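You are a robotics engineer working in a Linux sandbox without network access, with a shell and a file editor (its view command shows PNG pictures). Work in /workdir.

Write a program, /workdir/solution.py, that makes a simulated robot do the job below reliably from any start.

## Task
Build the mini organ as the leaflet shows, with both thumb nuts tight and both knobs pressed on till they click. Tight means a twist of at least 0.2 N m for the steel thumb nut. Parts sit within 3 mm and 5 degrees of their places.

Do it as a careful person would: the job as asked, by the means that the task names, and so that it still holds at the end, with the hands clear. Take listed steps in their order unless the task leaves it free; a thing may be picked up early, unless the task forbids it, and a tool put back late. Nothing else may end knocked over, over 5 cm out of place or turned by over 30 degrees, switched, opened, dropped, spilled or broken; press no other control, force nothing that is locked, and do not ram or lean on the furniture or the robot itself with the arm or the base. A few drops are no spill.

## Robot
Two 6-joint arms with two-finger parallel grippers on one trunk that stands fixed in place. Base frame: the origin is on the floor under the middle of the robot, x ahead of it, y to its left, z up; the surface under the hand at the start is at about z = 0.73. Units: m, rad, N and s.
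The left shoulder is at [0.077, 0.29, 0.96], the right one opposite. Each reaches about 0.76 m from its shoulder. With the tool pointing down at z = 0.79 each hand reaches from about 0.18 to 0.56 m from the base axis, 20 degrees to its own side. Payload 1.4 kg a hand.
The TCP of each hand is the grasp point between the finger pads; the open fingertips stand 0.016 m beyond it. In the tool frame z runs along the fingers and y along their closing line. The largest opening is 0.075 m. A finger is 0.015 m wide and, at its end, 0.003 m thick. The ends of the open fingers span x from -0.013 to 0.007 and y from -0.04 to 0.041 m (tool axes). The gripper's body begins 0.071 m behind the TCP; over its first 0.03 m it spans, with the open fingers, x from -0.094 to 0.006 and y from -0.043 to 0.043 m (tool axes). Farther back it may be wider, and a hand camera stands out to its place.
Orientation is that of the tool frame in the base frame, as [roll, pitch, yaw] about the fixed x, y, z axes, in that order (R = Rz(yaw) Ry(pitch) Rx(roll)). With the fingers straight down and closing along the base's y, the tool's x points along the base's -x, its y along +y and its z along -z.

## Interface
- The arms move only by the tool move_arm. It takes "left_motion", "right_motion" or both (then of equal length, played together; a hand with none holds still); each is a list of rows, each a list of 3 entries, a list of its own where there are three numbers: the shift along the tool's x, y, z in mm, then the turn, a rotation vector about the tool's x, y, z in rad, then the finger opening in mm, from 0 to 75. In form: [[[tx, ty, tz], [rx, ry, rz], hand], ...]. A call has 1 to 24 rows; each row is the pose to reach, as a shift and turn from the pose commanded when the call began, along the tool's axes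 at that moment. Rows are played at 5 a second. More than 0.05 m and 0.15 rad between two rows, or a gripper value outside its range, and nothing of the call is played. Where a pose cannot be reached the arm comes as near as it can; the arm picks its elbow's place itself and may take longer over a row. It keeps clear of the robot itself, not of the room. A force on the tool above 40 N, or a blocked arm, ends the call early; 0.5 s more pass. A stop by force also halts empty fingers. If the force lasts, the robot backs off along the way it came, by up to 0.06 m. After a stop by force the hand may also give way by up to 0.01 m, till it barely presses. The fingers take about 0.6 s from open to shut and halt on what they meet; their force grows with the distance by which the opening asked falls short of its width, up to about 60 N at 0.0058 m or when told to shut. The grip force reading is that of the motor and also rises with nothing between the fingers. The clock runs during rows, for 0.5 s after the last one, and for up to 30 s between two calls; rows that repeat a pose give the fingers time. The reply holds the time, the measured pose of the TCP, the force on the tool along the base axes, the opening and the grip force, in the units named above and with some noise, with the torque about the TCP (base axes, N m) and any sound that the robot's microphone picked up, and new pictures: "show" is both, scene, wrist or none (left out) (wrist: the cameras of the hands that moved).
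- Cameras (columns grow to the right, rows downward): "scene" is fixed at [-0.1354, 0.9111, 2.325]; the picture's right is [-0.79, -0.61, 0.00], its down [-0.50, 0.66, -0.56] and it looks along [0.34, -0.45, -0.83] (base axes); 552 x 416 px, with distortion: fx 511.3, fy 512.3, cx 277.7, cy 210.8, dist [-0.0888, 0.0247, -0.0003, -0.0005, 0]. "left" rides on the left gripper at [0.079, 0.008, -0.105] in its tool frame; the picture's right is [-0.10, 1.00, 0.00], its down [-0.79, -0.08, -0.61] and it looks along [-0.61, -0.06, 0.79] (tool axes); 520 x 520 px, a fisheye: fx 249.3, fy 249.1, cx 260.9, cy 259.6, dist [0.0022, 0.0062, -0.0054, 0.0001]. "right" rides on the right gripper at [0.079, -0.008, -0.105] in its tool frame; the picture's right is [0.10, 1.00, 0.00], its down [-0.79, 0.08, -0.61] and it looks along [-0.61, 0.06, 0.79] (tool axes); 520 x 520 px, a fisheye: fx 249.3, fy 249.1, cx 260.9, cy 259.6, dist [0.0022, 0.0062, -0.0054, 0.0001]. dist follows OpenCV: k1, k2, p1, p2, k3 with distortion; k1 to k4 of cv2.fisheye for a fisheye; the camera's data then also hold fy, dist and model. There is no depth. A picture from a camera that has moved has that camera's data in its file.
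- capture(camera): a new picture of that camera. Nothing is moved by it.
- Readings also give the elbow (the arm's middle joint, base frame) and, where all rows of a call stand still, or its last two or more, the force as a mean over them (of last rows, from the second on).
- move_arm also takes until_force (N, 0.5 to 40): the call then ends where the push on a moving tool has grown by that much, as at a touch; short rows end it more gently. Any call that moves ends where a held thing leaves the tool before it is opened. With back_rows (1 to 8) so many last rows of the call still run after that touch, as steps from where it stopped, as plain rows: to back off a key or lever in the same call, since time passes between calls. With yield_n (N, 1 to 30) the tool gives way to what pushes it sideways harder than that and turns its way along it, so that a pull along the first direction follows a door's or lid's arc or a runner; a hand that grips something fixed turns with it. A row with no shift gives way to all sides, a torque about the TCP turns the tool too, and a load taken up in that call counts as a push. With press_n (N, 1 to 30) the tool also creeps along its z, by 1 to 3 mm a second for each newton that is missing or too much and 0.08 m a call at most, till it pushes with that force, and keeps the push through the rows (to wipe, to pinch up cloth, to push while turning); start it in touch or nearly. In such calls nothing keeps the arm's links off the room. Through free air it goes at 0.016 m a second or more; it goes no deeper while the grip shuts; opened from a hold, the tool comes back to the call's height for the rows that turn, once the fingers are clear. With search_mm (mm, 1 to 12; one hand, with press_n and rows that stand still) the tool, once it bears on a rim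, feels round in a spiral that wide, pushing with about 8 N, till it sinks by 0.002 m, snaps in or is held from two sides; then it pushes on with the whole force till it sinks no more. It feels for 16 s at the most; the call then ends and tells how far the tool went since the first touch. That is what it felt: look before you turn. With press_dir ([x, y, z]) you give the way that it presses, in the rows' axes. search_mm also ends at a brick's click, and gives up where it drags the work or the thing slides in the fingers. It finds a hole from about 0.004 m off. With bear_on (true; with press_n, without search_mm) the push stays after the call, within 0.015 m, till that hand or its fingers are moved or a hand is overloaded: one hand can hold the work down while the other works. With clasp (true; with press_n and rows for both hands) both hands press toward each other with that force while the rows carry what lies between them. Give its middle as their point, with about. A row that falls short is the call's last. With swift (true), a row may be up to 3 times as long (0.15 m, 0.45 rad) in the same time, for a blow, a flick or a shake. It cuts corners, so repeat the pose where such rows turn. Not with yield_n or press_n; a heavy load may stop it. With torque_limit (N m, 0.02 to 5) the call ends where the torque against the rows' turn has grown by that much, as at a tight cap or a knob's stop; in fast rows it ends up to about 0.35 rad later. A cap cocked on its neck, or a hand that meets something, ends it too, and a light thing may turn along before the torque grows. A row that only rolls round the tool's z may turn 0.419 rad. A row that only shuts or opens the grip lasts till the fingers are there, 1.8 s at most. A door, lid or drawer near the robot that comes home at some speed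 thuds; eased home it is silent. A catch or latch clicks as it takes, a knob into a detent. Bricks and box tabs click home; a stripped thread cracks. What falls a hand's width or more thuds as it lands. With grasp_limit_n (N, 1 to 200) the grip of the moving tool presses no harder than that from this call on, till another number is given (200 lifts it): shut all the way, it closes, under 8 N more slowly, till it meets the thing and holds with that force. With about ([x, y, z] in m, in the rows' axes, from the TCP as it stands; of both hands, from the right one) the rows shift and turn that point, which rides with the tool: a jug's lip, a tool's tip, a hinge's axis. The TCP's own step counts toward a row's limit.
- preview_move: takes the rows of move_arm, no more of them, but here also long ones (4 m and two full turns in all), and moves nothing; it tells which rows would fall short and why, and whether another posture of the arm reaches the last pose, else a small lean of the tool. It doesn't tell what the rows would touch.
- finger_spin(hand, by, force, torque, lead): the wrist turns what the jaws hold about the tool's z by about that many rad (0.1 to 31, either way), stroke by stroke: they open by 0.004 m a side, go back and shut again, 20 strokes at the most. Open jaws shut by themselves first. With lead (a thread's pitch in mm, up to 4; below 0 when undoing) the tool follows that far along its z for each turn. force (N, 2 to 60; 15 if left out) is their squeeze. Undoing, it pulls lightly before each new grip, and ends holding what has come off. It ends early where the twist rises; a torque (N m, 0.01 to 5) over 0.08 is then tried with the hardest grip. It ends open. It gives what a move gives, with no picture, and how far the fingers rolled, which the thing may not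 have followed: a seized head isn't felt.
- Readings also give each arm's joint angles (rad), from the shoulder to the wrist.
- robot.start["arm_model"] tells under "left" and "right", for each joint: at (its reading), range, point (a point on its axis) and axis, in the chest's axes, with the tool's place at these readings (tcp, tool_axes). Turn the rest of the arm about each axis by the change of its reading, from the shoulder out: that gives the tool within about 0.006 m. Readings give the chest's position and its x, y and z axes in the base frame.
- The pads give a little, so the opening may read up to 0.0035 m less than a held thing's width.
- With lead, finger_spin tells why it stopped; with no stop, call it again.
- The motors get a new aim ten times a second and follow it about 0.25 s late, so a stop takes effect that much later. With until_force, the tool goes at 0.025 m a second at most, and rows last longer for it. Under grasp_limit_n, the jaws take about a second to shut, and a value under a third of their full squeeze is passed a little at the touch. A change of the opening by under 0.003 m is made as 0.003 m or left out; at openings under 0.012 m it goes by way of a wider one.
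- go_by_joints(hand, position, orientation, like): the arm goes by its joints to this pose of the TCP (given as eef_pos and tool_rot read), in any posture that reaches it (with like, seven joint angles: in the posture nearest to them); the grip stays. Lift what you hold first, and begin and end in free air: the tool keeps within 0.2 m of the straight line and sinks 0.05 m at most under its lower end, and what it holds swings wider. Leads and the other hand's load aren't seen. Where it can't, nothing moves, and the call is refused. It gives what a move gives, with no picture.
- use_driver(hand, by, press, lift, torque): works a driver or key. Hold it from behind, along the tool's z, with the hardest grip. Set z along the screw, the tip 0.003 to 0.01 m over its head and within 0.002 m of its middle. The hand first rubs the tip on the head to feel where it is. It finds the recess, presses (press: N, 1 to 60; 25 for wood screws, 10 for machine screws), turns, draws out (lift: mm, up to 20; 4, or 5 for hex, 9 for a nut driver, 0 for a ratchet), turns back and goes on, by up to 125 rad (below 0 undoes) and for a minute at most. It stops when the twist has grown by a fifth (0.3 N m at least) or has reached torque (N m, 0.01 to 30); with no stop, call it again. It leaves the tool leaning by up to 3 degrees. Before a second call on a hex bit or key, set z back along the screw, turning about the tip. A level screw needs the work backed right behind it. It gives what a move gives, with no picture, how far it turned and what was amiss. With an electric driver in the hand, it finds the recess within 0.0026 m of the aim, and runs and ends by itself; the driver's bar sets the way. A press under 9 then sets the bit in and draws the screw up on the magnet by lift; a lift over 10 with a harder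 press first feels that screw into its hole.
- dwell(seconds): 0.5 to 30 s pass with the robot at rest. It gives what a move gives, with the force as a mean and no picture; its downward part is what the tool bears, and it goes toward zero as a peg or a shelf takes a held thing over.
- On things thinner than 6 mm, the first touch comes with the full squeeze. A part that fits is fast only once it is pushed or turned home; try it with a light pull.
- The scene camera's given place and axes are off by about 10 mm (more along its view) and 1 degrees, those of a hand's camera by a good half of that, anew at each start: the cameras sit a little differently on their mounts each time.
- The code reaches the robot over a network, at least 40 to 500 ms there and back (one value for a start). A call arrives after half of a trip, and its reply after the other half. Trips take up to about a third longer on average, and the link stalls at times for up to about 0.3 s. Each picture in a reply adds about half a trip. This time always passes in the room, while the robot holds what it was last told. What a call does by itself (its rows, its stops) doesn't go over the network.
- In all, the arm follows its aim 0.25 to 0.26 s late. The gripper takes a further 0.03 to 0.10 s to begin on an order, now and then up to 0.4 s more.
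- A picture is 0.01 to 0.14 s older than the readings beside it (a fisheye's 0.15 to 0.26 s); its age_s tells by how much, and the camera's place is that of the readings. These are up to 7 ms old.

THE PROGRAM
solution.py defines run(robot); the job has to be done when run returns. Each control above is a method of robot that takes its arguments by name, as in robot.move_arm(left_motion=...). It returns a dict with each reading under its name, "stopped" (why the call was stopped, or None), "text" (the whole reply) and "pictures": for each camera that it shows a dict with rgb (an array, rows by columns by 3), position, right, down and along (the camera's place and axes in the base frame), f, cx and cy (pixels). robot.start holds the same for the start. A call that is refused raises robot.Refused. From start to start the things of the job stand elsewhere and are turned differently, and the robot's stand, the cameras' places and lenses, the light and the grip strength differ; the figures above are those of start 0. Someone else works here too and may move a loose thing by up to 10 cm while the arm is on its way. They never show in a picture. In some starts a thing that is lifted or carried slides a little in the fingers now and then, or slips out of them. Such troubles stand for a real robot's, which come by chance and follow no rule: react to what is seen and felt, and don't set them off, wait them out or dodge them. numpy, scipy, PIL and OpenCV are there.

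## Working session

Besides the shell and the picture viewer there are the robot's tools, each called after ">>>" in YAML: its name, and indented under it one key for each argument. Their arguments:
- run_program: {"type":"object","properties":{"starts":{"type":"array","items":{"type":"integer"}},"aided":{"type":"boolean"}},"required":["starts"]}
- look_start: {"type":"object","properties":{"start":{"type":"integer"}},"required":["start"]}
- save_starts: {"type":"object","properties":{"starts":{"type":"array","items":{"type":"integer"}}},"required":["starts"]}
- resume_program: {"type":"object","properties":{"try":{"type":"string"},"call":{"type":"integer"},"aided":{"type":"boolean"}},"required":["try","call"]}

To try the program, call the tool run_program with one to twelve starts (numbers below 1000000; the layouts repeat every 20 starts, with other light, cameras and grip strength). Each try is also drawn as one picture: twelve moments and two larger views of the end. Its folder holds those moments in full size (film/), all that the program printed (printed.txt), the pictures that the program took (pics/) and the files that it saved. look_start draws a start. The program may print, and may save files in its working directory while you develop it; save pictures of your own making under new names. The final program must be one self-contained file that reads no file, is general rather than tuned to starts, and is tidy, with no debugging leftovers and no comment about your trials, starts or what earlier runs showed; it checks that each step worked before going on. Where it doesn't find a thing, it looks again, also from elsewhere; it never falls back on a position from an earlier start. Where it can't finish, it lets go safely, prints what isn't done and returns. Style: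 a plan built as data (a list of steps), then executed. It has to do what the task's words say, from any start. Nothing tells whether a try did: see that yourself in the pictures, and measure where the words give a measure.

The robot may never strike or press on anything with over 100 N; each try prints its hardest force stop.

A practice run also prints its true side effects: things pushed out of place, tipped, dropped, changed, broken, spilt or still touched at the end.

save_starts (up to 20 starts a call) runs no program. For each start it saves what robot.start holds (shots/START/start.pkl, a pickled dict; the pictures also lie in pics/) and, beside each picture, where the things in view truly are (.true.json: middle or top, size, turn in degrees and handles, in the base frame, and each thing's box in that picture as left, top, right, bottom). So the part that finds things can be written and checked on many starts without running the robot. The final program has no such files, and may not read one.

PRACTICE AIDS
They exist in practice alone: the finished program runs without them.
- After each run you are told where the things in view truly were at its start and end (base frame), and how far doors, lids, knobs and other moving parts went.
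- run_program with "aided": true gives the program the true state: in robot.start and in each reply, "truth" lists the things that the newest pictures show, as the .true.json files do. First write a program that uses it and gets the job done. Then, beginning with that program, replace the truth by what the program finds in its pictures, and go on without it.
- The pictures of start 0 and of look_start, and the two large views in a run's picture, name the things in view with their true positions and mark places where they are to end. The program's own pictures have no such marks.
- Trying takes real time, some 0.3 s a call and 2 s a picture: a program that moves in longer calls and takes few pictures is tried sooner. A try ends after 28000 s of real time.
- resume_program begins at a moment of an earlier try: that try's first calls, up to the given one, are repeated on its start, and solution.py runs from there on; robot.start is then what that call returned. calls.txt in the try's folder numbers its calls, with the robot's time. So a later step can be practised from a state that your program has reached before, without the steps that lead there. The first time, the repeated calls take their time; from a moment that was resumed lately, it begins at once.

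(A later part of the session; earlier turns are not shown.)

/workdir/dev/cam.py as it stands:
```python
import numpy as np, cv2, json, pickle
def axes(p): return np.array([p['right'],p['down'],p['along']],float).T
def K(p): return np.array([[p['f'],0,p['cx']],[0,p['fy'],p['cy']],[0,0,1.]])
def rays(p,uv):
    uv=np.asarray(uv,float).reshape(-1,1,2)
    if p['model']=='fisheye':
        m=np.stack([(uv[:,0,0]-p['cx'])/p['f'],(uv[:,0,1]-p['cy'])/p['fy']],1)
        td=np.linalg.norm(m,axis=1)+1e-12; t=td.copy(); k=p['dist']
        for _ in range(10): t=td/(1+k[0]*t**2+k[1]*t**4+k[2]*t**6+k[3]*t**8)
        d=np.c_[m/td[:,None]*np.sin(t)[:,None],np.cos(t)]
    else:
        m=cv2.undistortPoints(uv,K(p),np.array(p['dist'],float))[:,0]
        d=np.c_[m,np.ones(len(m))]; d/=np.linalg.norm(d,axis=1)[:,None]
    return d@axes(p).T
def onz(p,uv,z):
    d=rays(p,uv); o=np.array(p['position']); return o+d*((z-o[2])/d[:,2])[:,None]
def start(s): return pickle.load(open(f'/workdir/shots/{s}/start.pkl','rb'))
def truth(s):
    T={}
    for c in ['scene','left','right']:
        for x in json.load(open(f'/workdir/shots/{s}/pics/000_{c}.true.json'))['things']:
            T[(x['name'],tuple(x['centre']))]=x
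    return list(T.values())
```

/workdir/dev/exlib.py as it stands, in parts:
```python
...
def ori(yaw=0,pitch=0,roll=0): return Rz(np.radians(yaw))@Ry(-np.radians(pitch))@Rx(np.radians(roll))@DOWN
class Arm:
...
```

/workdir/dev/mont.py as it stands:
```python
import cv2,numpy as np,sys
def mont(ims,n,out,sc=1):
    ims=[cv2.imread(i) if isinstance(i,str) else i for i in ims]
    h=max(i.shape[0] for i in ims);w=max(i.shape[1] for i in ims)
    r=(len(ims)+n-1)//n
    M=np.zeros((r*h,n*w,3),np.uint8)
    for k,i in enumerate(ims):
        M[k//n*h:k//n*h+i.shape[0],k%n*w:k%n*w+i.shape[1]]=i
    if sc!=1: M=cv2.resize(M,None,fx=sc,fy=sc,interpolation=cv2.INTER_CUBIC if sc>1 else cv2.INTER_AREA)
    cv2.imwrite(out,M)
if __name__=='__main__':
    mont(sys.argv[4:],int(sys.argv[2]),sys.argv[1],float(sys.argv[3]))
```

View /workdir/runs/003_start14/film.png

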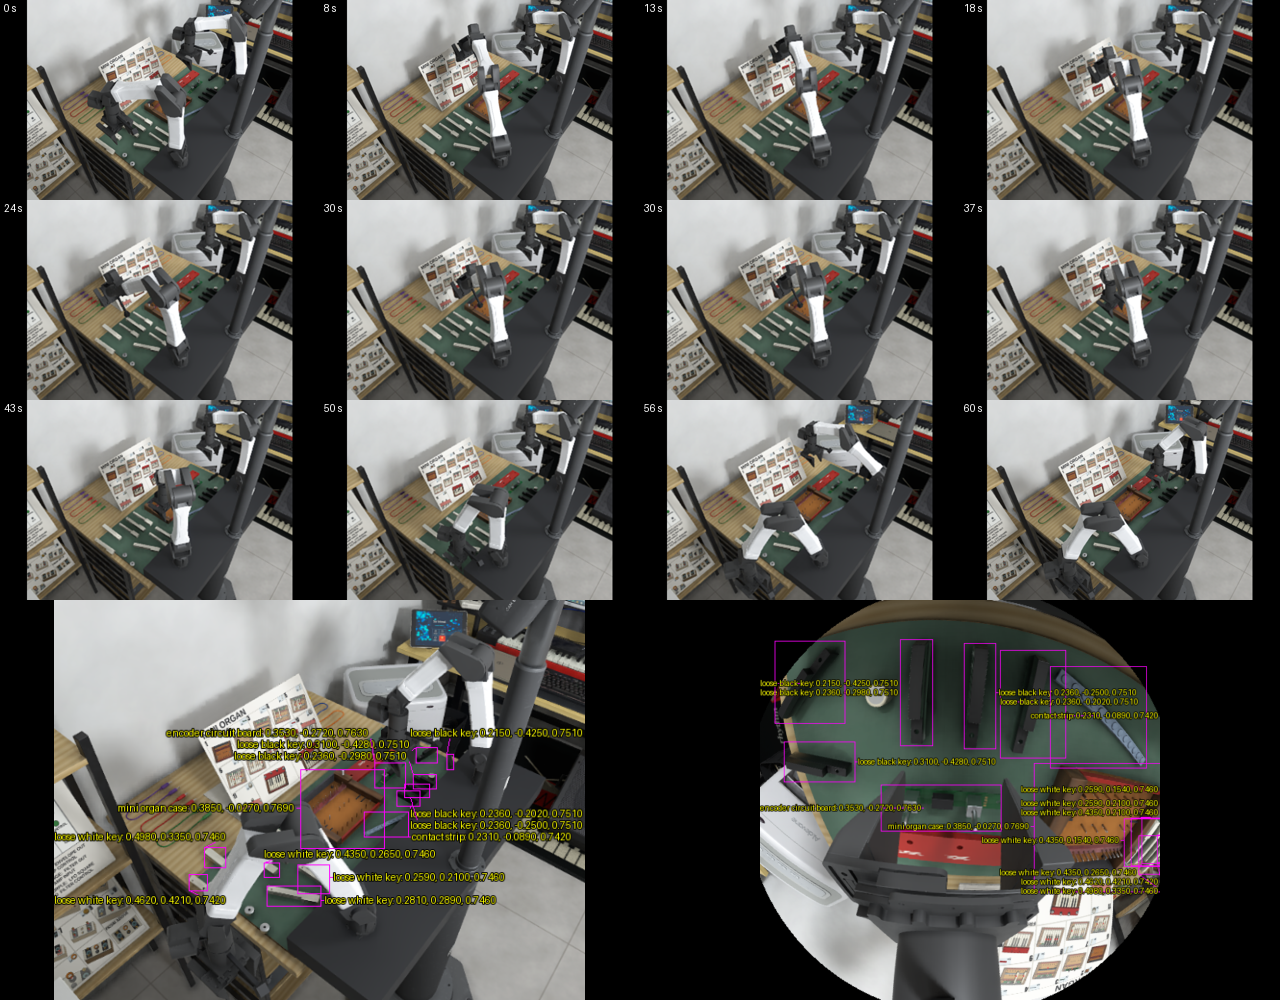

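```bash
cd /workdir; ls runs/003_start14/pics/*.png | xargs -n1 basename | tr '\n' ' '; python3 - <<'E'
import pickle
L=pickle.load(open('runs/003_start14/log.pkl','rb'))
for i in (2,3,4,5):
    print([l for l in L[i]['d']['text'].split('\n') if not l.startswith(('right','chest'))])
E
python3 dev/mont.py dev/v/a.png 2 1.6 runs/003_start14/pics/{004,012,016,018}_left.png
```

```text
000_left.png 000_right.png 000_scene.png 002_right.png 003_left.png 004_left.png 004_scene.png 005_left.png 006_left.png 007_left.png 008_left.png 010_left.png 011_left.png 012_left.png 014_left.png 015_left.png 016_left.png 018_left.png 019_left.png 020_left.png 022_left.png 023_left.png 024_left.png 026_left.png 027_left.png 030_left.png 031_left.png 032_left.png 034_left.png 035_right.png 037_right.png 038_right.png ['t: 7.6', 'left_eef_pos: [0.5849, -0.0277, 0.9993]', 'left_tool_rot: [-3.105, 0.888, -3.11]', 'left_contact_force: [-0.1, -0.2, 0.6]', 'left_mean force: [-1.33, 1.32, 0.29]', 'left_wrist_torque: [0.01, -0.01, 0.0]', 'left_finger_gap: 0.075', 'left_grip_force: 0.1', 'left_joint angles: [0.654, 1.086, 0.0, 0.283, 0.991, 2.051, 0.468]', 'left_elbow: [0.2612, 0.146, 1.0829]', "left joints allow a turn about the tool's z of: [0.0, -1.571]"]
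['t: 9.1', 'left_eef_pos: [0.6004, -0.0156, 0.9974]', 'left_tool_rot: [-3.105, 0.902, -3.114]', 'left_contact_force: [-0.8, 1.2, 1.4]', 'left_wrist_torque: [-0.06, 0.0, 0.05]', 'left_finger_gap: 0.075', 'left_grip_force: 0.0', 'left_joint angles: [0.621, 1.105, 0.0, 0.267, 0.963, 2.032, 0.431]', 'left_elbow: [0.2681, 0.1509, 1.079]', 'left hand out of reach, approached as far as the arm can: row 1 (row 1: the arm is stretched; short by 0.012 m and 0.0 rad)', "left joints allow a turn about the tool's z of: [0.0, -0.175]"]
['t: 10.4', 'left_eef_pos: [0.5982, -0.0124, 0.9928]', 'left_tool_rot: [-3.127, 0.883, -3.129]', 'left_contact_force: [-1.1, 0.4, 0.8]', 'left_wrist_torque: [-0.03, 0.04, 0.0]', 'left_finger_gap: 0.075', 'left_grip_force: 0.0', 'left_joint angles: [0.618, 1.11, 0.0, 0.26, 0.988, 2.032, 0.431]', 'left_elbow: [0.2693, 0.1509, 1.0772]', 'left hand out of reach, approached as far as the arm can: row 1 (row 1: the arm is stretched; short by 0.034 m and 0.0 rad)', "left joints allow a turn about the tool's z of: [0.0, -1.571]"]
['t: 11.7', 'left_eef_pos: [0.5973, -0.0137, 0.9916]', 'left_tool_rot: [-3.129, 0.881, -3.133]', 'left_contact_force: [0.1, 0.8, 0.0]', 'left_wrist_torque: [-0.01, -0.04, 0.02]', 'left_finger_gap: 0.075', 'left_grip_force: 0.1', 'left_joint angles: [0.621, 1.114, 0.0, 0.258, 0.988, 2.032, 0.431]', 'left_elbow: [0.2693, 0.1509, 1.0772]', 'left hand out of reach, approached as far as the arm can: row 1 (row 1: the arm is stretched; short by 0.037 m and 0.0 rad)', "left joints allow a turn about the tool's z of: [0.0, -1.571]"]
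```

View /workdir/dev/v/a.png

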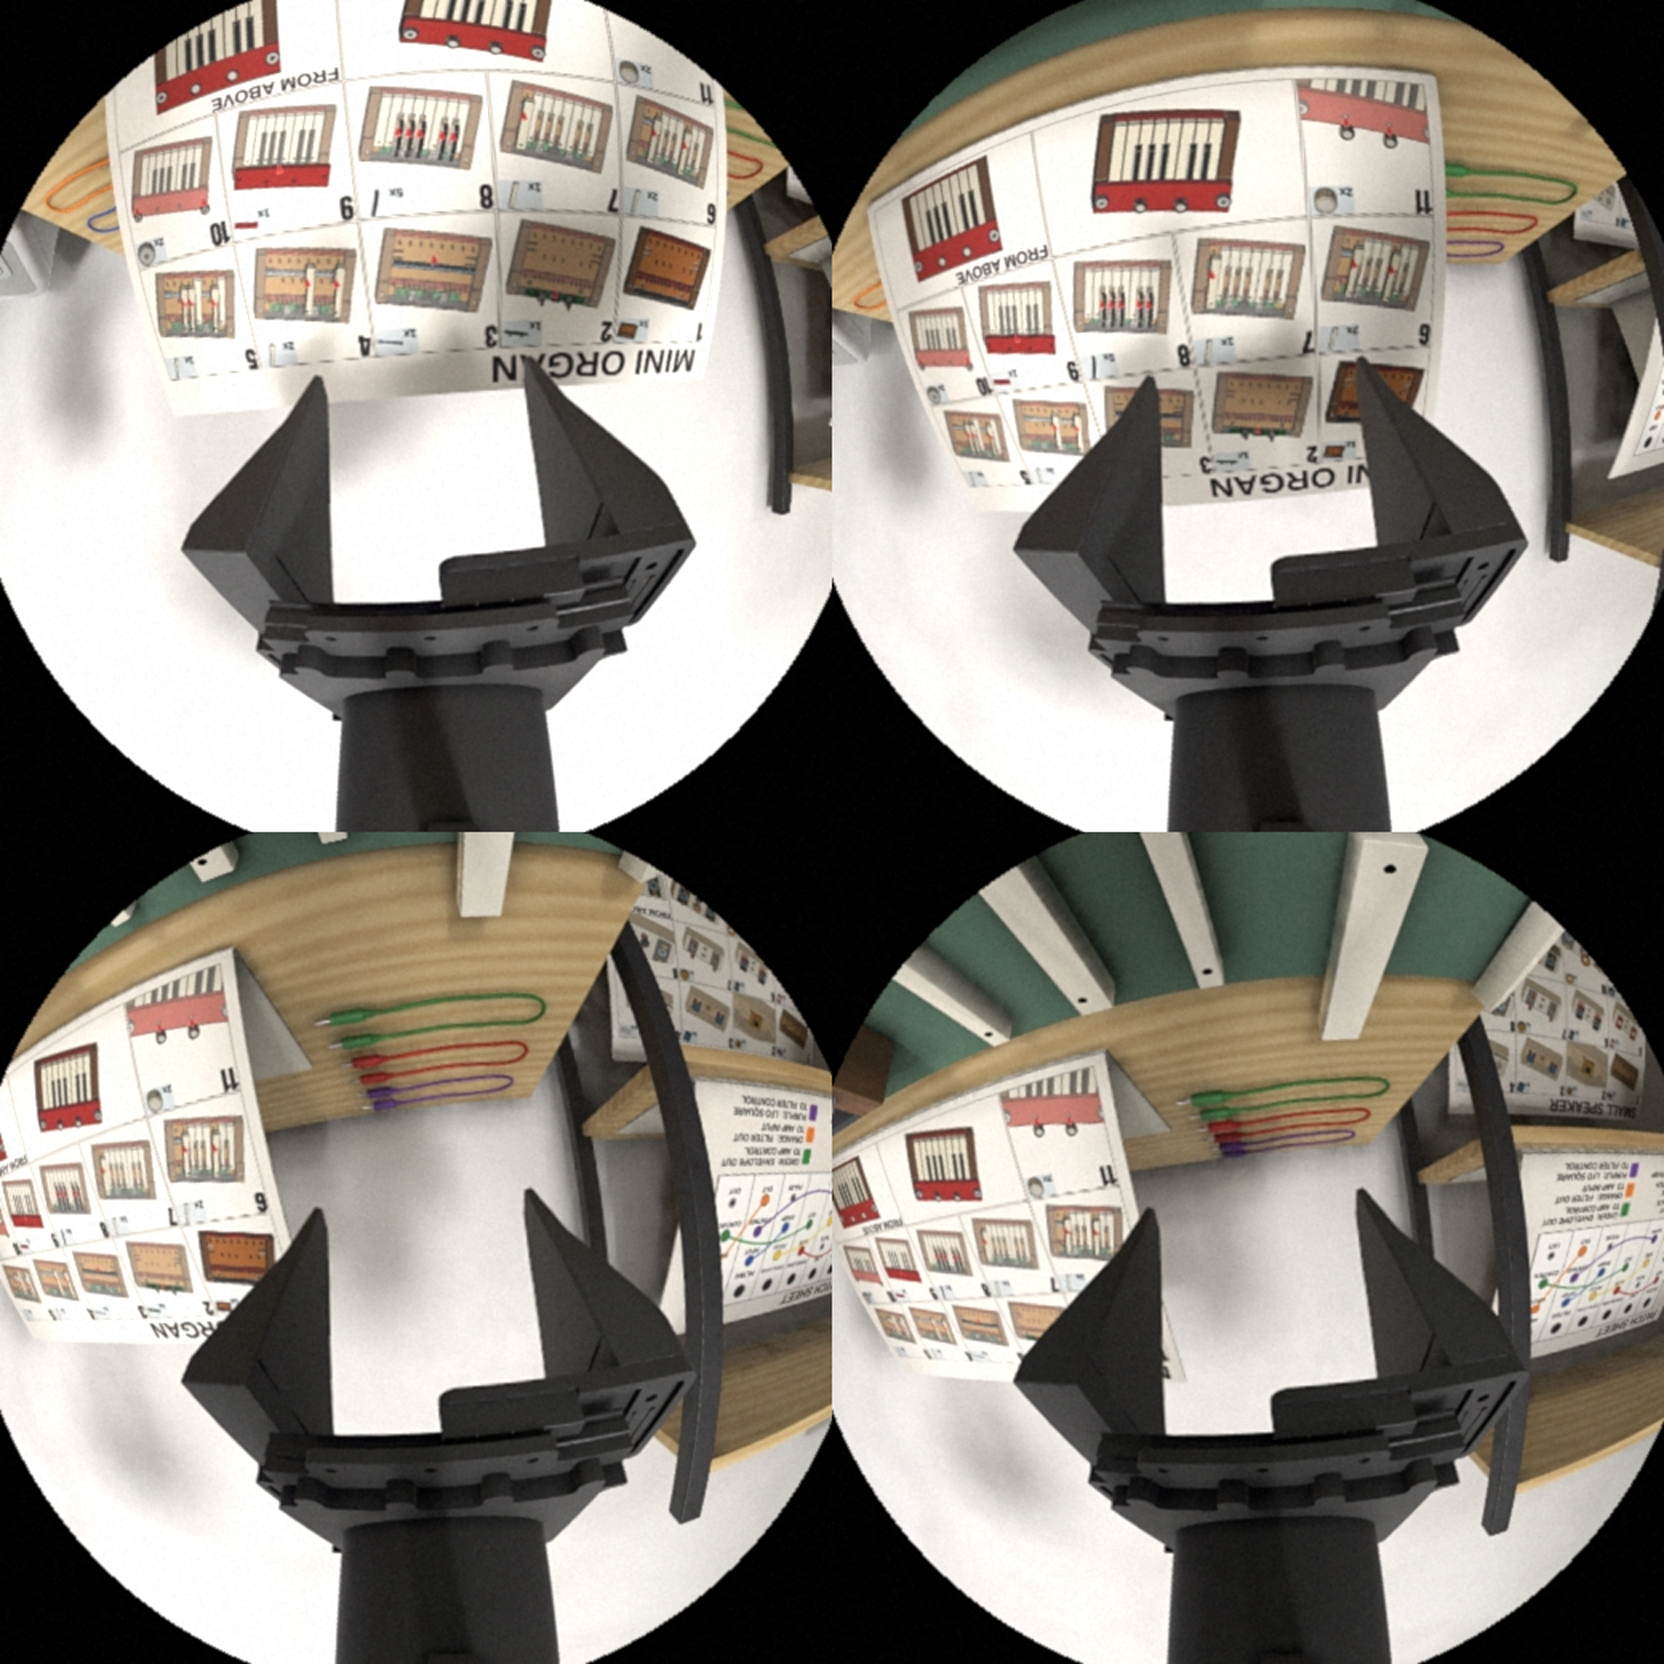

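```bash
cd /workdir; python3 - <<'E'
import pickle
L=pickle.load(open('runs/003_start14/log.pkl','rb'))
S=set()
for l in L:
    for t in l['d'].get('truth',[]):
        if 'key' not in t['name']: S.add(str(t))
for s in sorted(S): print(s)
E
cat >> dev/exlib.py <<'E'
class Kin:
    def __init__(s,start,h):
        m=start['arm_model'][h]; use=[0,1,3,4,5,6]
        C=np.array(start['chest position']); 
        s.at=np.array(m['at'])[use]; s.lim=np.array(m['range'])[use]
        s.pt=np.array(m['point'])[use]+C; s.ax=np.array(m['axis'])[use]; s.ax/=np.linalg.norm(s.ax,axis=1)[:,None]
        s.tcp=np.array(m['tcp'])+C; s.R0=Rot.from_matrix(np.array(m['tool_axes']).T).as_matrix()
    def fk(s,q,jac=False):
        R=np.eye(3);t=np.zeros(3);A=[];P=[]
        for a,p,d in zip(s.ax,s.pt,q-s.at):
            A.append(R@a);P.append(R@p+t)
            Q=cv2.Rodrigues(a*d)[0]
            t=R@(p-Q@p)+t;R=R@Q
        x=R@s.tcp+t
        if jac:
            A=np.array(A);return x,R@s.R0,np.vstack([np.cross(A,x-np.array(P)).T,A.T])
        return x,R@s.R0
    def ik(s,p,R,q=None):
        q=s.at.copy() if q is None else q.copy()
        for i in range(60):
            x,Q,J=s.fk(q,True)
            e=np.r_[p-x,0.3*cv2.Rodrigues(R@Q.T)[0].ravel()]; J[3:]*=.3
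            n=np.linalg.norm(e)
            if n<1e-5: break
            dq=J.T@np.linalg.solve(J@J.T+(1e-6+0.02*n*n+1e-3*n)*np.eye(6),e)
            q+=dq*min(1,.4/np.abs(dq).max())
            q=np.clip(q,s.lim[:,0],s.lim[:,1]); q[2]=max(q[2],0.45)
        return q,n
E
cd dev; python3 - <<'E'
from exlib import *
import cam
st=cam.start(14)
L=pickle.load(open('../runs/003_start14/log.pkl','rb'))
K={h:Kin(st,h) for h in ('left','right')}
for l in L[::3]:
    h=l['h'];d=l['d'];q=np.array(d[h+'_joint angles'])[[0,1,3,4,5,6]]
    x,R=K[h].fk(q)
    print(h,q,(x-d[h+'_eef_pos'])*1000,np.degrees(Rot.from_matrix(R@Rot.from_euler('xyz',d[h+'_tool_rot']).as_matrix().T).as_rotvec()))
k=K['left']
for z in (0.75,0.80,0.87):
  for pitch in (0,10,20,30,40,50):
    ok=[r for r in np.arange(0.05,0.8,0.01) if k.ik(np.array([0.06+r,0.3,z]),ori(0,pitch))[1]<1e-4]
    ok2=[r for r in np.arange(0.05,0.8,0.01) if k.ik(np.array([r,0.0,z]),ori(0,pitch))[1]<1e-4]
    print(z,pitch,'r',round(min(ok),2),round(max(ok),2),' x at y=0',round(min(ok2),2),round(max(ok2),2))
E
```

```text
{'name': 'contact strip', 'centre': [0.231, -0.089, 0.742], 'size': [0.185, 0.014, 0.008], 'yaw': -110.0, 'tilt': 0, 'foot_top_z': [0.738, 0.746]}
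{'name': 'encoder circuit board', 'centre': [0.353, -0.272, 0.763], 'size': [0.15, 0.022, 0.05], 'yaw': -90.0, 'tilt': 0, 'foot_top_z': [0.738, 0.788]}
{'name': 'mini organ case', 'centre': [0.385, -0.027, 0.769], 'size': [0.236, 0.184, 0.062], 'yaw': -90.0, 'tilt': 0, 'foot_top_z': [0.738, 0.8]}
right [-0.215  0.08   1.822  1.243  1.574 -0.211] [-0.1091 -0.2175 -0.1386] [ 0.0692 -0.0027 -0.0197]
left [0.621 1.105 0.267 0.963 2.032 0.431] [-0.1575 -0.523  -0.3356] [0.0401 0.0013 0.0071]
left [0.623 1.115 0.264 0.986 2.033 0.435] [ 0.0776 -0.1075  0.2525] [-0.0893 -0.0155  0.0344]
left [0.56  0.555 1.534 0.267 1.995 0.386] [-0.2007 -0.1897 -0.2212] [0.0112 0.0182 0.0173]
left [0.04  0.298 1.934 0.042 1.607 0.03 ] [-0.0963 -0.5244  0.5132] [-0.0356 -0.0127  0.0051]
left [ 0.555  0.435  1.983 -0.073  1.984  0.379] [-0.4031 -0.5615 -0.054 ] [-0.0533  0.0054 -0.1134]
left [0.475 0.464 1.796 0.881 1.576 0.475] [-0.0816  0.0777 -0.2726] [ 0.0355  0.0046 -0.0242]
left [0.606 0.145 2.059 0.941 1.573 0.607] [-0.2926 -0.1363  0.0527] [ 0.0008 -0.0259 -0.0347]
left [-0.386  0.075  2.641  0.426  1.58  -0.387] [ 0.0538 -0.3208  0.0916] [-0.0169 -0.0149 -0.0232]
right [0.054 0.55  1.745 0.85  1.569 0.056] [0.3986 0.0454 0.4073] [ 0.0029 -0.0878 -0.0195]
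0.75 0 r 0.06 0.48  x at y=0 0.05 0.45
0.75 10 r 0.1 0.53  x at y=0 0.05 0.49
0.75 20 r 0.14 0.57  x at y=0 0.05 0.54
0.75 30 r 0.19 0.61  x at y=0 0.05 0.58
0.75 40 r 0.23 0.65  x at y=0 0.05 0.62
0.75 50 r 0.26 0.68  x at y=0 0.06 0.66
0.8 0 r 0.05 0.48  x at y=0 0.05 0.44
0.8 10 r 0.05 0.52  x at y=0 0.05 0.49
0.8 20 r 0.09 0.56  x at y=0 0.05 0.53
0.8 30 r 0.15 0.61  x at y=0 0.05 0.57
0.8 40 r 0.21 0.65  x at y=0 0.05 0.62
0.8 50 r 0.26 0.68  x at y=0 0.06 0.66
0.87 0 r 0.05 0.46  x at y=0 0.05 0.42
0.87 10 r 0.05 0.5  x at y=0 0.05 0.47
0.87 20 r 0.05 0.55  x at y=0 0.05 0.51
0.87 30 r 0.06 0.59  x at y=0 0.05 0.56
0.87 40 r 0.11 0.63  x at y=0 0.05 0.6
0.87 50 r 0.15 0.67  x at y=0 0.06 0.65
```

```bash
cd /workdir; cat dev/exlib.py > solution.py; cat >> solution.py <<'E'
def run(robot):
    log=[]
    L=Arm(robot,'left',log);R=Arm(robot,'right',log)
    for a in (L,R): a.k=Kin(robot.start,a.h)
    def go(a,p,yaw,pitch,tag='',show='wrist',roll=0):
        p=np.array(p,float)
        for pp in range(pitch,70,5):
            Q=ori(yaw,pp,roll)
            if all(a.k.ik(a.p+(p-a.p)*f,a.R@Rot.from_rotvec(Rot.from_matrix(a.R.T@Q).as_rotvec()*f).as_matrix())[1]<1e-4 for f in (.33,.66,1)):
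                return a.go(p,Q,hold=2 if show else 0,tag=f'{tag}_{yaw}_{pp}',**({'show':show} if show else {}))
        print('skip',tag,p,yaw,pitch)
    cx,cy=0.385,0.123
    try:
        go(R,[0.30,-0.30,0.96],0,0,'park')
        up=np.array([0.643,0,0.766]); n=np.array([-0.766,0,0.643]); b=np.array([cx+0.185,cy,0.737])
        go(L,[0.42,0.15,0.97],0,0,'over')
        for v,dn,pt,ys in ((0.26,0.09,55,(0.15,0.05,-0.05)),(0.2,0.06,55,(-0.1,0,0.08,0.15)),(0.12,0.05,50,(0.14,0.0,-0.12))):
            for y in ys:
                go(L,b+up*v+n*dn+[0,y,0],int((y-0.15)*80),pt,'leaf')
        go(L,[cx+.1,cy,0.9],0,20,'case')
        go(L,[cx+.12,cy,0.83],0,0,'case')
        go(L,[cx+.06,cy,0.83],0,0,'case')
        for y in (-0.07,0,0.07):
            go(L,[cx+.14,cy+y,0.83],0,30,'case')
            go(L,[cx+.08,cy+y,0.83],0,35,'case')
            go(L,[cx+.0,cy+y,0.815],0,35,'case')
        for yaw in (-60,-90,-120,60,90,110):
            c,s=np.cos(np.radians(yaw)),np.sin(np.radians(yaw))
            go(L,[cx+.03+.07*c,cy+.07*s,0.84],yaw,20,'case')
            go(L,[cx+.05+.01*c,cy+.01*s,0.84],yaw,30,'case')
            if yaw==-120: go(L,[cx,cy,0.86],-20,10,'case')
        go(L,[cx+.05,cy+.2,0.9],0,0,'white')
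        for y in (0.21,0.29,0.375):
            go(L,[cx+0.13,cy+y,0.79],0,0,'white')
            go(L,[cx+0.16,cy+y,0.79],0,30,'white')
        go(L,[cx+0.05,cy+0.45,0.80],90,30,'white')
        go(L,[cx+0.05,cy+0.33,0.80],-90,30,'white')
        go(L,[cx-0.04,cy+0.24,0.79],0,0,'white')
        go(L,[cx-0.0,cy+0.24,0.79],0,30,'white')
        go(L,[cx-0.04,cy+0.38,0.79],0,0,'nuts')
        go(L,[cx-0.03,cy+0.38,0.785],0,35,'nuts')
        go(L,[cx-0.08,cy+0.38,0.785],0,35,'nuts')
        go(L,[cx-0.08,cy+0.3,0.95],0,0,'park')
        go(R,[cx+0.13,cy-0.25,0.86],0,0,'cover')
        go(R,[cx+0.14,cy-0.27,0.79],0,0,'cover')
        go(R,[cx+0.17,cy-0.27,0.80],0,30,'cover')
        go(R,[cx+0.06,cy-0.245,0.83],0,0,'pcb')
        go(R,[cx+0.07,cy-0.245,0.82],0,35,'pcb')
        go(R,[cx+0.0,cy-0.245,0.815],0,40,'pcb')
        go(R,[cx-0.0,cy-0.28,0.82],90,35,'pcb')
        go(R,[cx+0.06,cy-0.36,0.80],90,35,'cover')
        go(R,[cx-0.0,cy-0.28,0.85],0,0,'pcb')
        go(R,[cx-0.0,cy-0.28,0.84],-80,25,'pcb')
        go(R,[cx-0.08,cy-0.25,0.83],0,0,'black')
        go(R,[cx-0.08,cy-0.25,0.79],0,0,'black')
        go(R,[cx-0.08,cy-0.25,0.795],0,25,'black')
        go(R,[cx-0.15,cy-0.22,0.81],90,30,'black')
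        go(R,[cx-0.15,cy-0.28,0.81],80,35,'black')
        go(R,[cx-0.15,cy-0.35,0.95],0,0,'park')
        go(L,[0.28,0.19,0.85],0,0,'strip')
        go(L,[0.26,0.19,0.80],-25,0,'strip')
        go(L,[0.31,0.16,0.815],-25,30,'strip')
        go(L,[0.2,0.14,0.80],-90,30,'strip')
    finally:
        pickle.dump(log,open('log.pkl','wb'))
        print('\n'*40)
E
```

```text
(no output)
```

>>> run_program:
  starts: [11]

```text
start 11: the program ran to its end; ended at 158 s after 68 calls; force stops 0; side effects: none; picture: runs/004_start11/film.png
truly, at the start (base frame, m): mini organ case middle [0.385, 0.123, 0.769], turned -90.0 degrees; loose white key middle [0.435, 0.36, 0.746], turned -91.0 degrees; loose white key middle [0.259, 0.36, 0.746], turned -90.0 degrees; loose white key middle [0.435, 0.528, 0.746], turned -92.0 degrees; loose white key middle [0.259, 0.304, 0.746], turned -88.0 degrees; loose white key middle [0.435, 0.415, 0.746], turned -88.0 degrees; loose white key middle [0.435, 0.304, 0.746], turned -89.0 degrees; loose white key middle [0.259, 0.416, 0.746], turned -92.0 degrees; loose white key middle [0.435, 0.472, 0.746], turned -90.0 degrees; loose black key middle [0.222, 0.051, 0.751], turned 80.0 degrees; loose black key middle [0.236, -0.1, 0.751], turned -89.0 degrees; loose black key middle [0.236, -0.148, 0.751], turned -91.0 degrees; loose black key middle [0.227, -0.29, 0.751], turned -46.0 degrees; loose black key middle [0.32, -0.302, 0.751], turned -118.0 degrees; contact strip middle [0.219, 0.19, 0.742], turned -115.0 degrees; encoder circuit board middle [0.353, -0.122, 0.763], turned -90.0 degrees
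truly, at the end (base frame, m): mini organ case middle [0.385, 0.123, 0.769], turned -90.0 degrees; loose white key middle [0.259, 0.36, 0.746], turned -90.0 degrees; loose white key middle [0.259, 0.304, 0.746], turned -88.0 degrees; loose white key middle [0.435, 0.415, 0.746], turned -88.0 degrees; loose white key middle [0.435, 0.304, 0.746], turned -89.0 degrees; loose white key middle [0.259, 0.416, 0.746], turned -92.0 degrees; loose white key middle [0.435, 0.472, 0.746], turned -90.0 degrees; loose black key middle [0.222, 0.051, 0.751], turned 80.0 degrees; loose black key middle [0.236, -0.1, 0.751], turned -89.0 degrees; loose black key middle [0.236, -0.148, 0.751], turned -91.0 degrees; loose black key middle [0.227, -0.29, 0.751], turned -46.0 degrees; loose black key middle [0.32, -0.302, 0.751], turned -118.0 degrees; contact strip middle [0.219, 0.19, 0.742], turned -115.0 degrees; encoder circuit board middle [0.353, -0.122, 0.763], turned -90.0 degrees; top cover middle [0.46, -0.162, 0.744], turned -90.0 degrees; encoder knob middle [0.186, 0.489, 0.746], turned 66.0 degrees
rr mm [-0.2 -0.8 -2.4] deg [-0.09  0.3  -0.03] F [-4.0, -1.8, -1.3] gap 0.075 None
cover_0_5 right cmd [ 0.525 -0.147  0.79 ] err mm [1.1 1.6 5.1] deg [-0.02 -0.39 -0.09] F [-1.0, -0.1, 0.1] gap 0.075 None
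cover_0_30 right cmd [ 0.555 -0.147  0.8  ] err mm [-0.1 -0.7 -4. ] deg [-0.08  0.49 -0.25] F [1.4, 0.7, -0.5] gap 0.075 None
pcb_0_0 right cmd [ 0.445 -0.122  0.83 ] err mm [ 0.2 -1.3  1.6] deg [-0.21 -0.29 -0.09] F [-1.5, -0.5, 0.2] gap 0.075 None
pcb_0_35 right cmd [ 0.455 -0.122  0.82 ] err mm [ 0.6 -0.2 -1.5] deg [ 0.03  0.22 -0.24] F [2.1, 0.3, -0.7] gap 0.075 None
pcb_0_40 right cmd [ 0.385 -0.122  0.815] err mm [-0.7 -0.5 -1.7] deg [-0.07  0.29  0.15] F [2.4, 1.1, -1.0] gap 0.075 None
pcb_90_35 right cmd [ 0.385 -0.157  0.82 ] err mm [-0.5  0.4  0.6] deg [ 0.01 -0.07 -0.12] F [-0.8, 0.1, -0.2] gap 0.075 None
cover_90_35 right cmd [ 0.445 -0.237  0.8  ] err mm [-0.1 -1.3  1.3] deg [-0.22 -0.22 -0.16] F [-0.7, 0.0, -0.1] gap 0.075 None
pcb_0_0 right cmd [ 0.385 -0.157  0.85 ] err mm [ 0.  -0.5  1.4] deg [ 0.32 -0.23 -0.03] F [-0.4, 0.0, 0.5] gap 0.075 None
pcb_-80_25 right cmd [ 0.385 -0.157  0.84 ] err mm [0.3 0.1 1.6] deg [ 0.23  0.12 -0.29] F [-0.6, -1.0, -0.1] gap 0.075 None
black_0_0 right cmd [ 0.305 -0.127  0.83 ] err mm [ 2.3 -0.2  1.5] deg [ 0.09 -0.57 -0.43] F [-0.1, 0.0, -0.6] gap 0.075 None
black_0_0 right cmd [ 0.305 -0.127  0.79 ] err mm [ 0.3 -0.5  1.2] deg [-0.09 -0.17 -0.32] F [-0.4, -0.8, 0.3] gap 0.075 None
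black_0_25 right cmd [ 0.305 -0.127  0.795] err mm [-0.6 -0.2 -0.4] deg [-0.24  0.42 -0.02] F [0.4, 0.0, -0.6] gap 0.075 None
black_90_30 right cmd [ 0.235 -0.097  0.81 ] err mm [ 60.3 -26.5 -13.4] deg [ -3.66   3.21 -77.74] F [0.1, 0.4, -0.3] gap 0.075 None
black_80_35 right cmd [ 0.235 -0.157  0.81 ] err mm [ 60.3  33.5 -13.4] deg [ -7.13   7.13 -67.61] F [0.8, 1.0, 0.7] gap 0.075 None
park_0_0 right cmd [ 0.235 -0.227  0.95 ] err mm [18.  80.5 -5.8] deg [ -6.91   6.99 -66.88] F [-0.1, 1.3, -1.1] gap 0.075 None
strip_0_0 left cmd [0.28 0.19 0.85] err mm [-1.7 -1.3  0.6] deg [-0.49  0.12 -0.32] F [0.7, 0.2, 0.9] gap 0.075 None
strip_-25_0 left cmd [0.26 0.19 0.8 ] err mm [ 0.  -0.5  0.8] deg [-0.5   0.23  0.33] F [0.1, 0.3, 0.8] gap 0.075 None
strip_-25_30 left cmd [0.31  0.16  0.815] err mm [-1.2  0.1 -0.5] deg [-0.17  0.3   0.05] F [-0.2, 0.3, -0.1] gap 0.075 None
strip_-90_30 left cmd [0.2  0.14 0.8 ] err mm [36.7  6.4  5.2] deg [-0.02 -0.34 21.51] F [0.0, 0.1, -0.1] gap 0.075 None
```

```bash
cd /workdir; cat > dev/lg.py <<'E'
import pickle,cv2,numpy as np,sys
from mont import mont
def load(run): return pickle.load(open(f'/workdir/runs/{run}/log.pkl','rb'))
def pic(l): return l['d']['pictures'][l['h']]
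def show(L,idx,n=3,sc=1,crop=(0,340),out='/workdir/dev/v/a.png',xc=(0,520)):
    ims=[]
    for i in idx:
        im=np.ascontiguousarray(pic(L[i])['rgb'][crop[0]:crop[1],xc[0]:xc[1]][::-1,::-1,::-1])
        im=cv2.resize(im,None,fx=sc,fy=sc,interpolation=cv2.INTER_CUBIC)
        cv2.putText(im,f"{i} {L[i]['tag']}",(3,14),0,.5,(0,255,255),1); ims.append(im)
    mont(ims,n,out)
E
cd dev; python3 - <<'E'
from lg import *
L=load('004_start11')
print(' '.join(f"{i}:{l['tag']}" for i,l in enumerate(L)))
for i,l in enumerate(L):
    x=[t for t in l['d']['text'].split('\n') if not t.startswith(('right_','left_','chest','t:')) and 'joints allow' not in t]
    if x: print(i,l['tag'],l['d'][l['h']+'_eef_pos'],x)
show(L,[2,3,4,5,6,7,8,9],2,1.8,(0,290))
show(L,[12,13,14,18,19,20],2,1.8,(0,360),out='v/b.png')
E
grep skip ../runs/004_start11/printed.txt
```

```text
0:park_0_0 1:over_0_0 2:leaf_0_55 3:leaf_-7_55 4:leaf_-16_55 5:leaf_-20_55 6:leaf_-12_55 7:leaf_-5_55 8:leaf_0_55 9:leaf_0_50 10:leaf_-12_50 11:leaf_-21_50 12:case_0_20 13:case_0_0 14:case_0_0 15:case_0_30 16:case_0_35 17:case_0_35 18:case_0_30 19:case_0_35 20:case_0_35 21:case_0_30 22:case_0_35 23:case_0_35 24:case_-60_20 25:case_-60_30 26:case_-90_20 27:case_-90_30 28:case_-120_20 29:case_-120_30 30:case_-20_10 31:case_60_20 32:case_60_30 33:case_90_20 34:white_0_0 35:white_0_0 36:white_0_30 37:white_0_0 38:white_0_30 39:white_0_5 40:white_0_30 41:white_90_30 42:white_0_0 43:white_0_30 44:nuts_0_0 45:nuts_0_35 46:nuts_0_35 47:park_0_0 48:cover_0_5 49:cover_0_5 50:cover_0_30 51:pcb_0_0 52:pcb_0_35 53:pcb_0_40 54:pcb_90_35 55:cover_90_35 56:pcb_0_0 57:pcb_-80_25 58:black_0_0 59:black_0_0 60:black_0_25 61:black_90_30 62:black_80_35 63:park_0_0 64:strip_0_0 65:strip_-25_0 66:strip_-25_30 67:strip_-90_30
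61 black_90_30 [0.2953, -0.1235, 0.7966] ["right hand out of reach, approached as far as the arm can: row 3 (row 3: the arm would meet the robot's body; short by 0.007 m and 0.14 rad)"]
62 black_80_35 [0.2953, -0.1235, 0.7966] ["right hand out of reach, approached as far as the arm can: row 1 (row 1: the arm would meet the robot's body; short by 0.03 m and 0.105 rad)"]
67 strip_-90_30 [0.2367, 0.1464, 0.8052] ["left hand out of reach, approached as far as the arm can: row 7 (row 7: the arm would meet the robot's body; short by 0.012 m and 0.122 rad)"]
skip case [0.435 0.133 0.84 ] 90 30
skip case [0.3911 0.1888 0.84  ] 110 20
skip case [0.4316 0.1324 0.84  ] 110 30
skip white [0.435 0.453 0.8  ] -90 30
```

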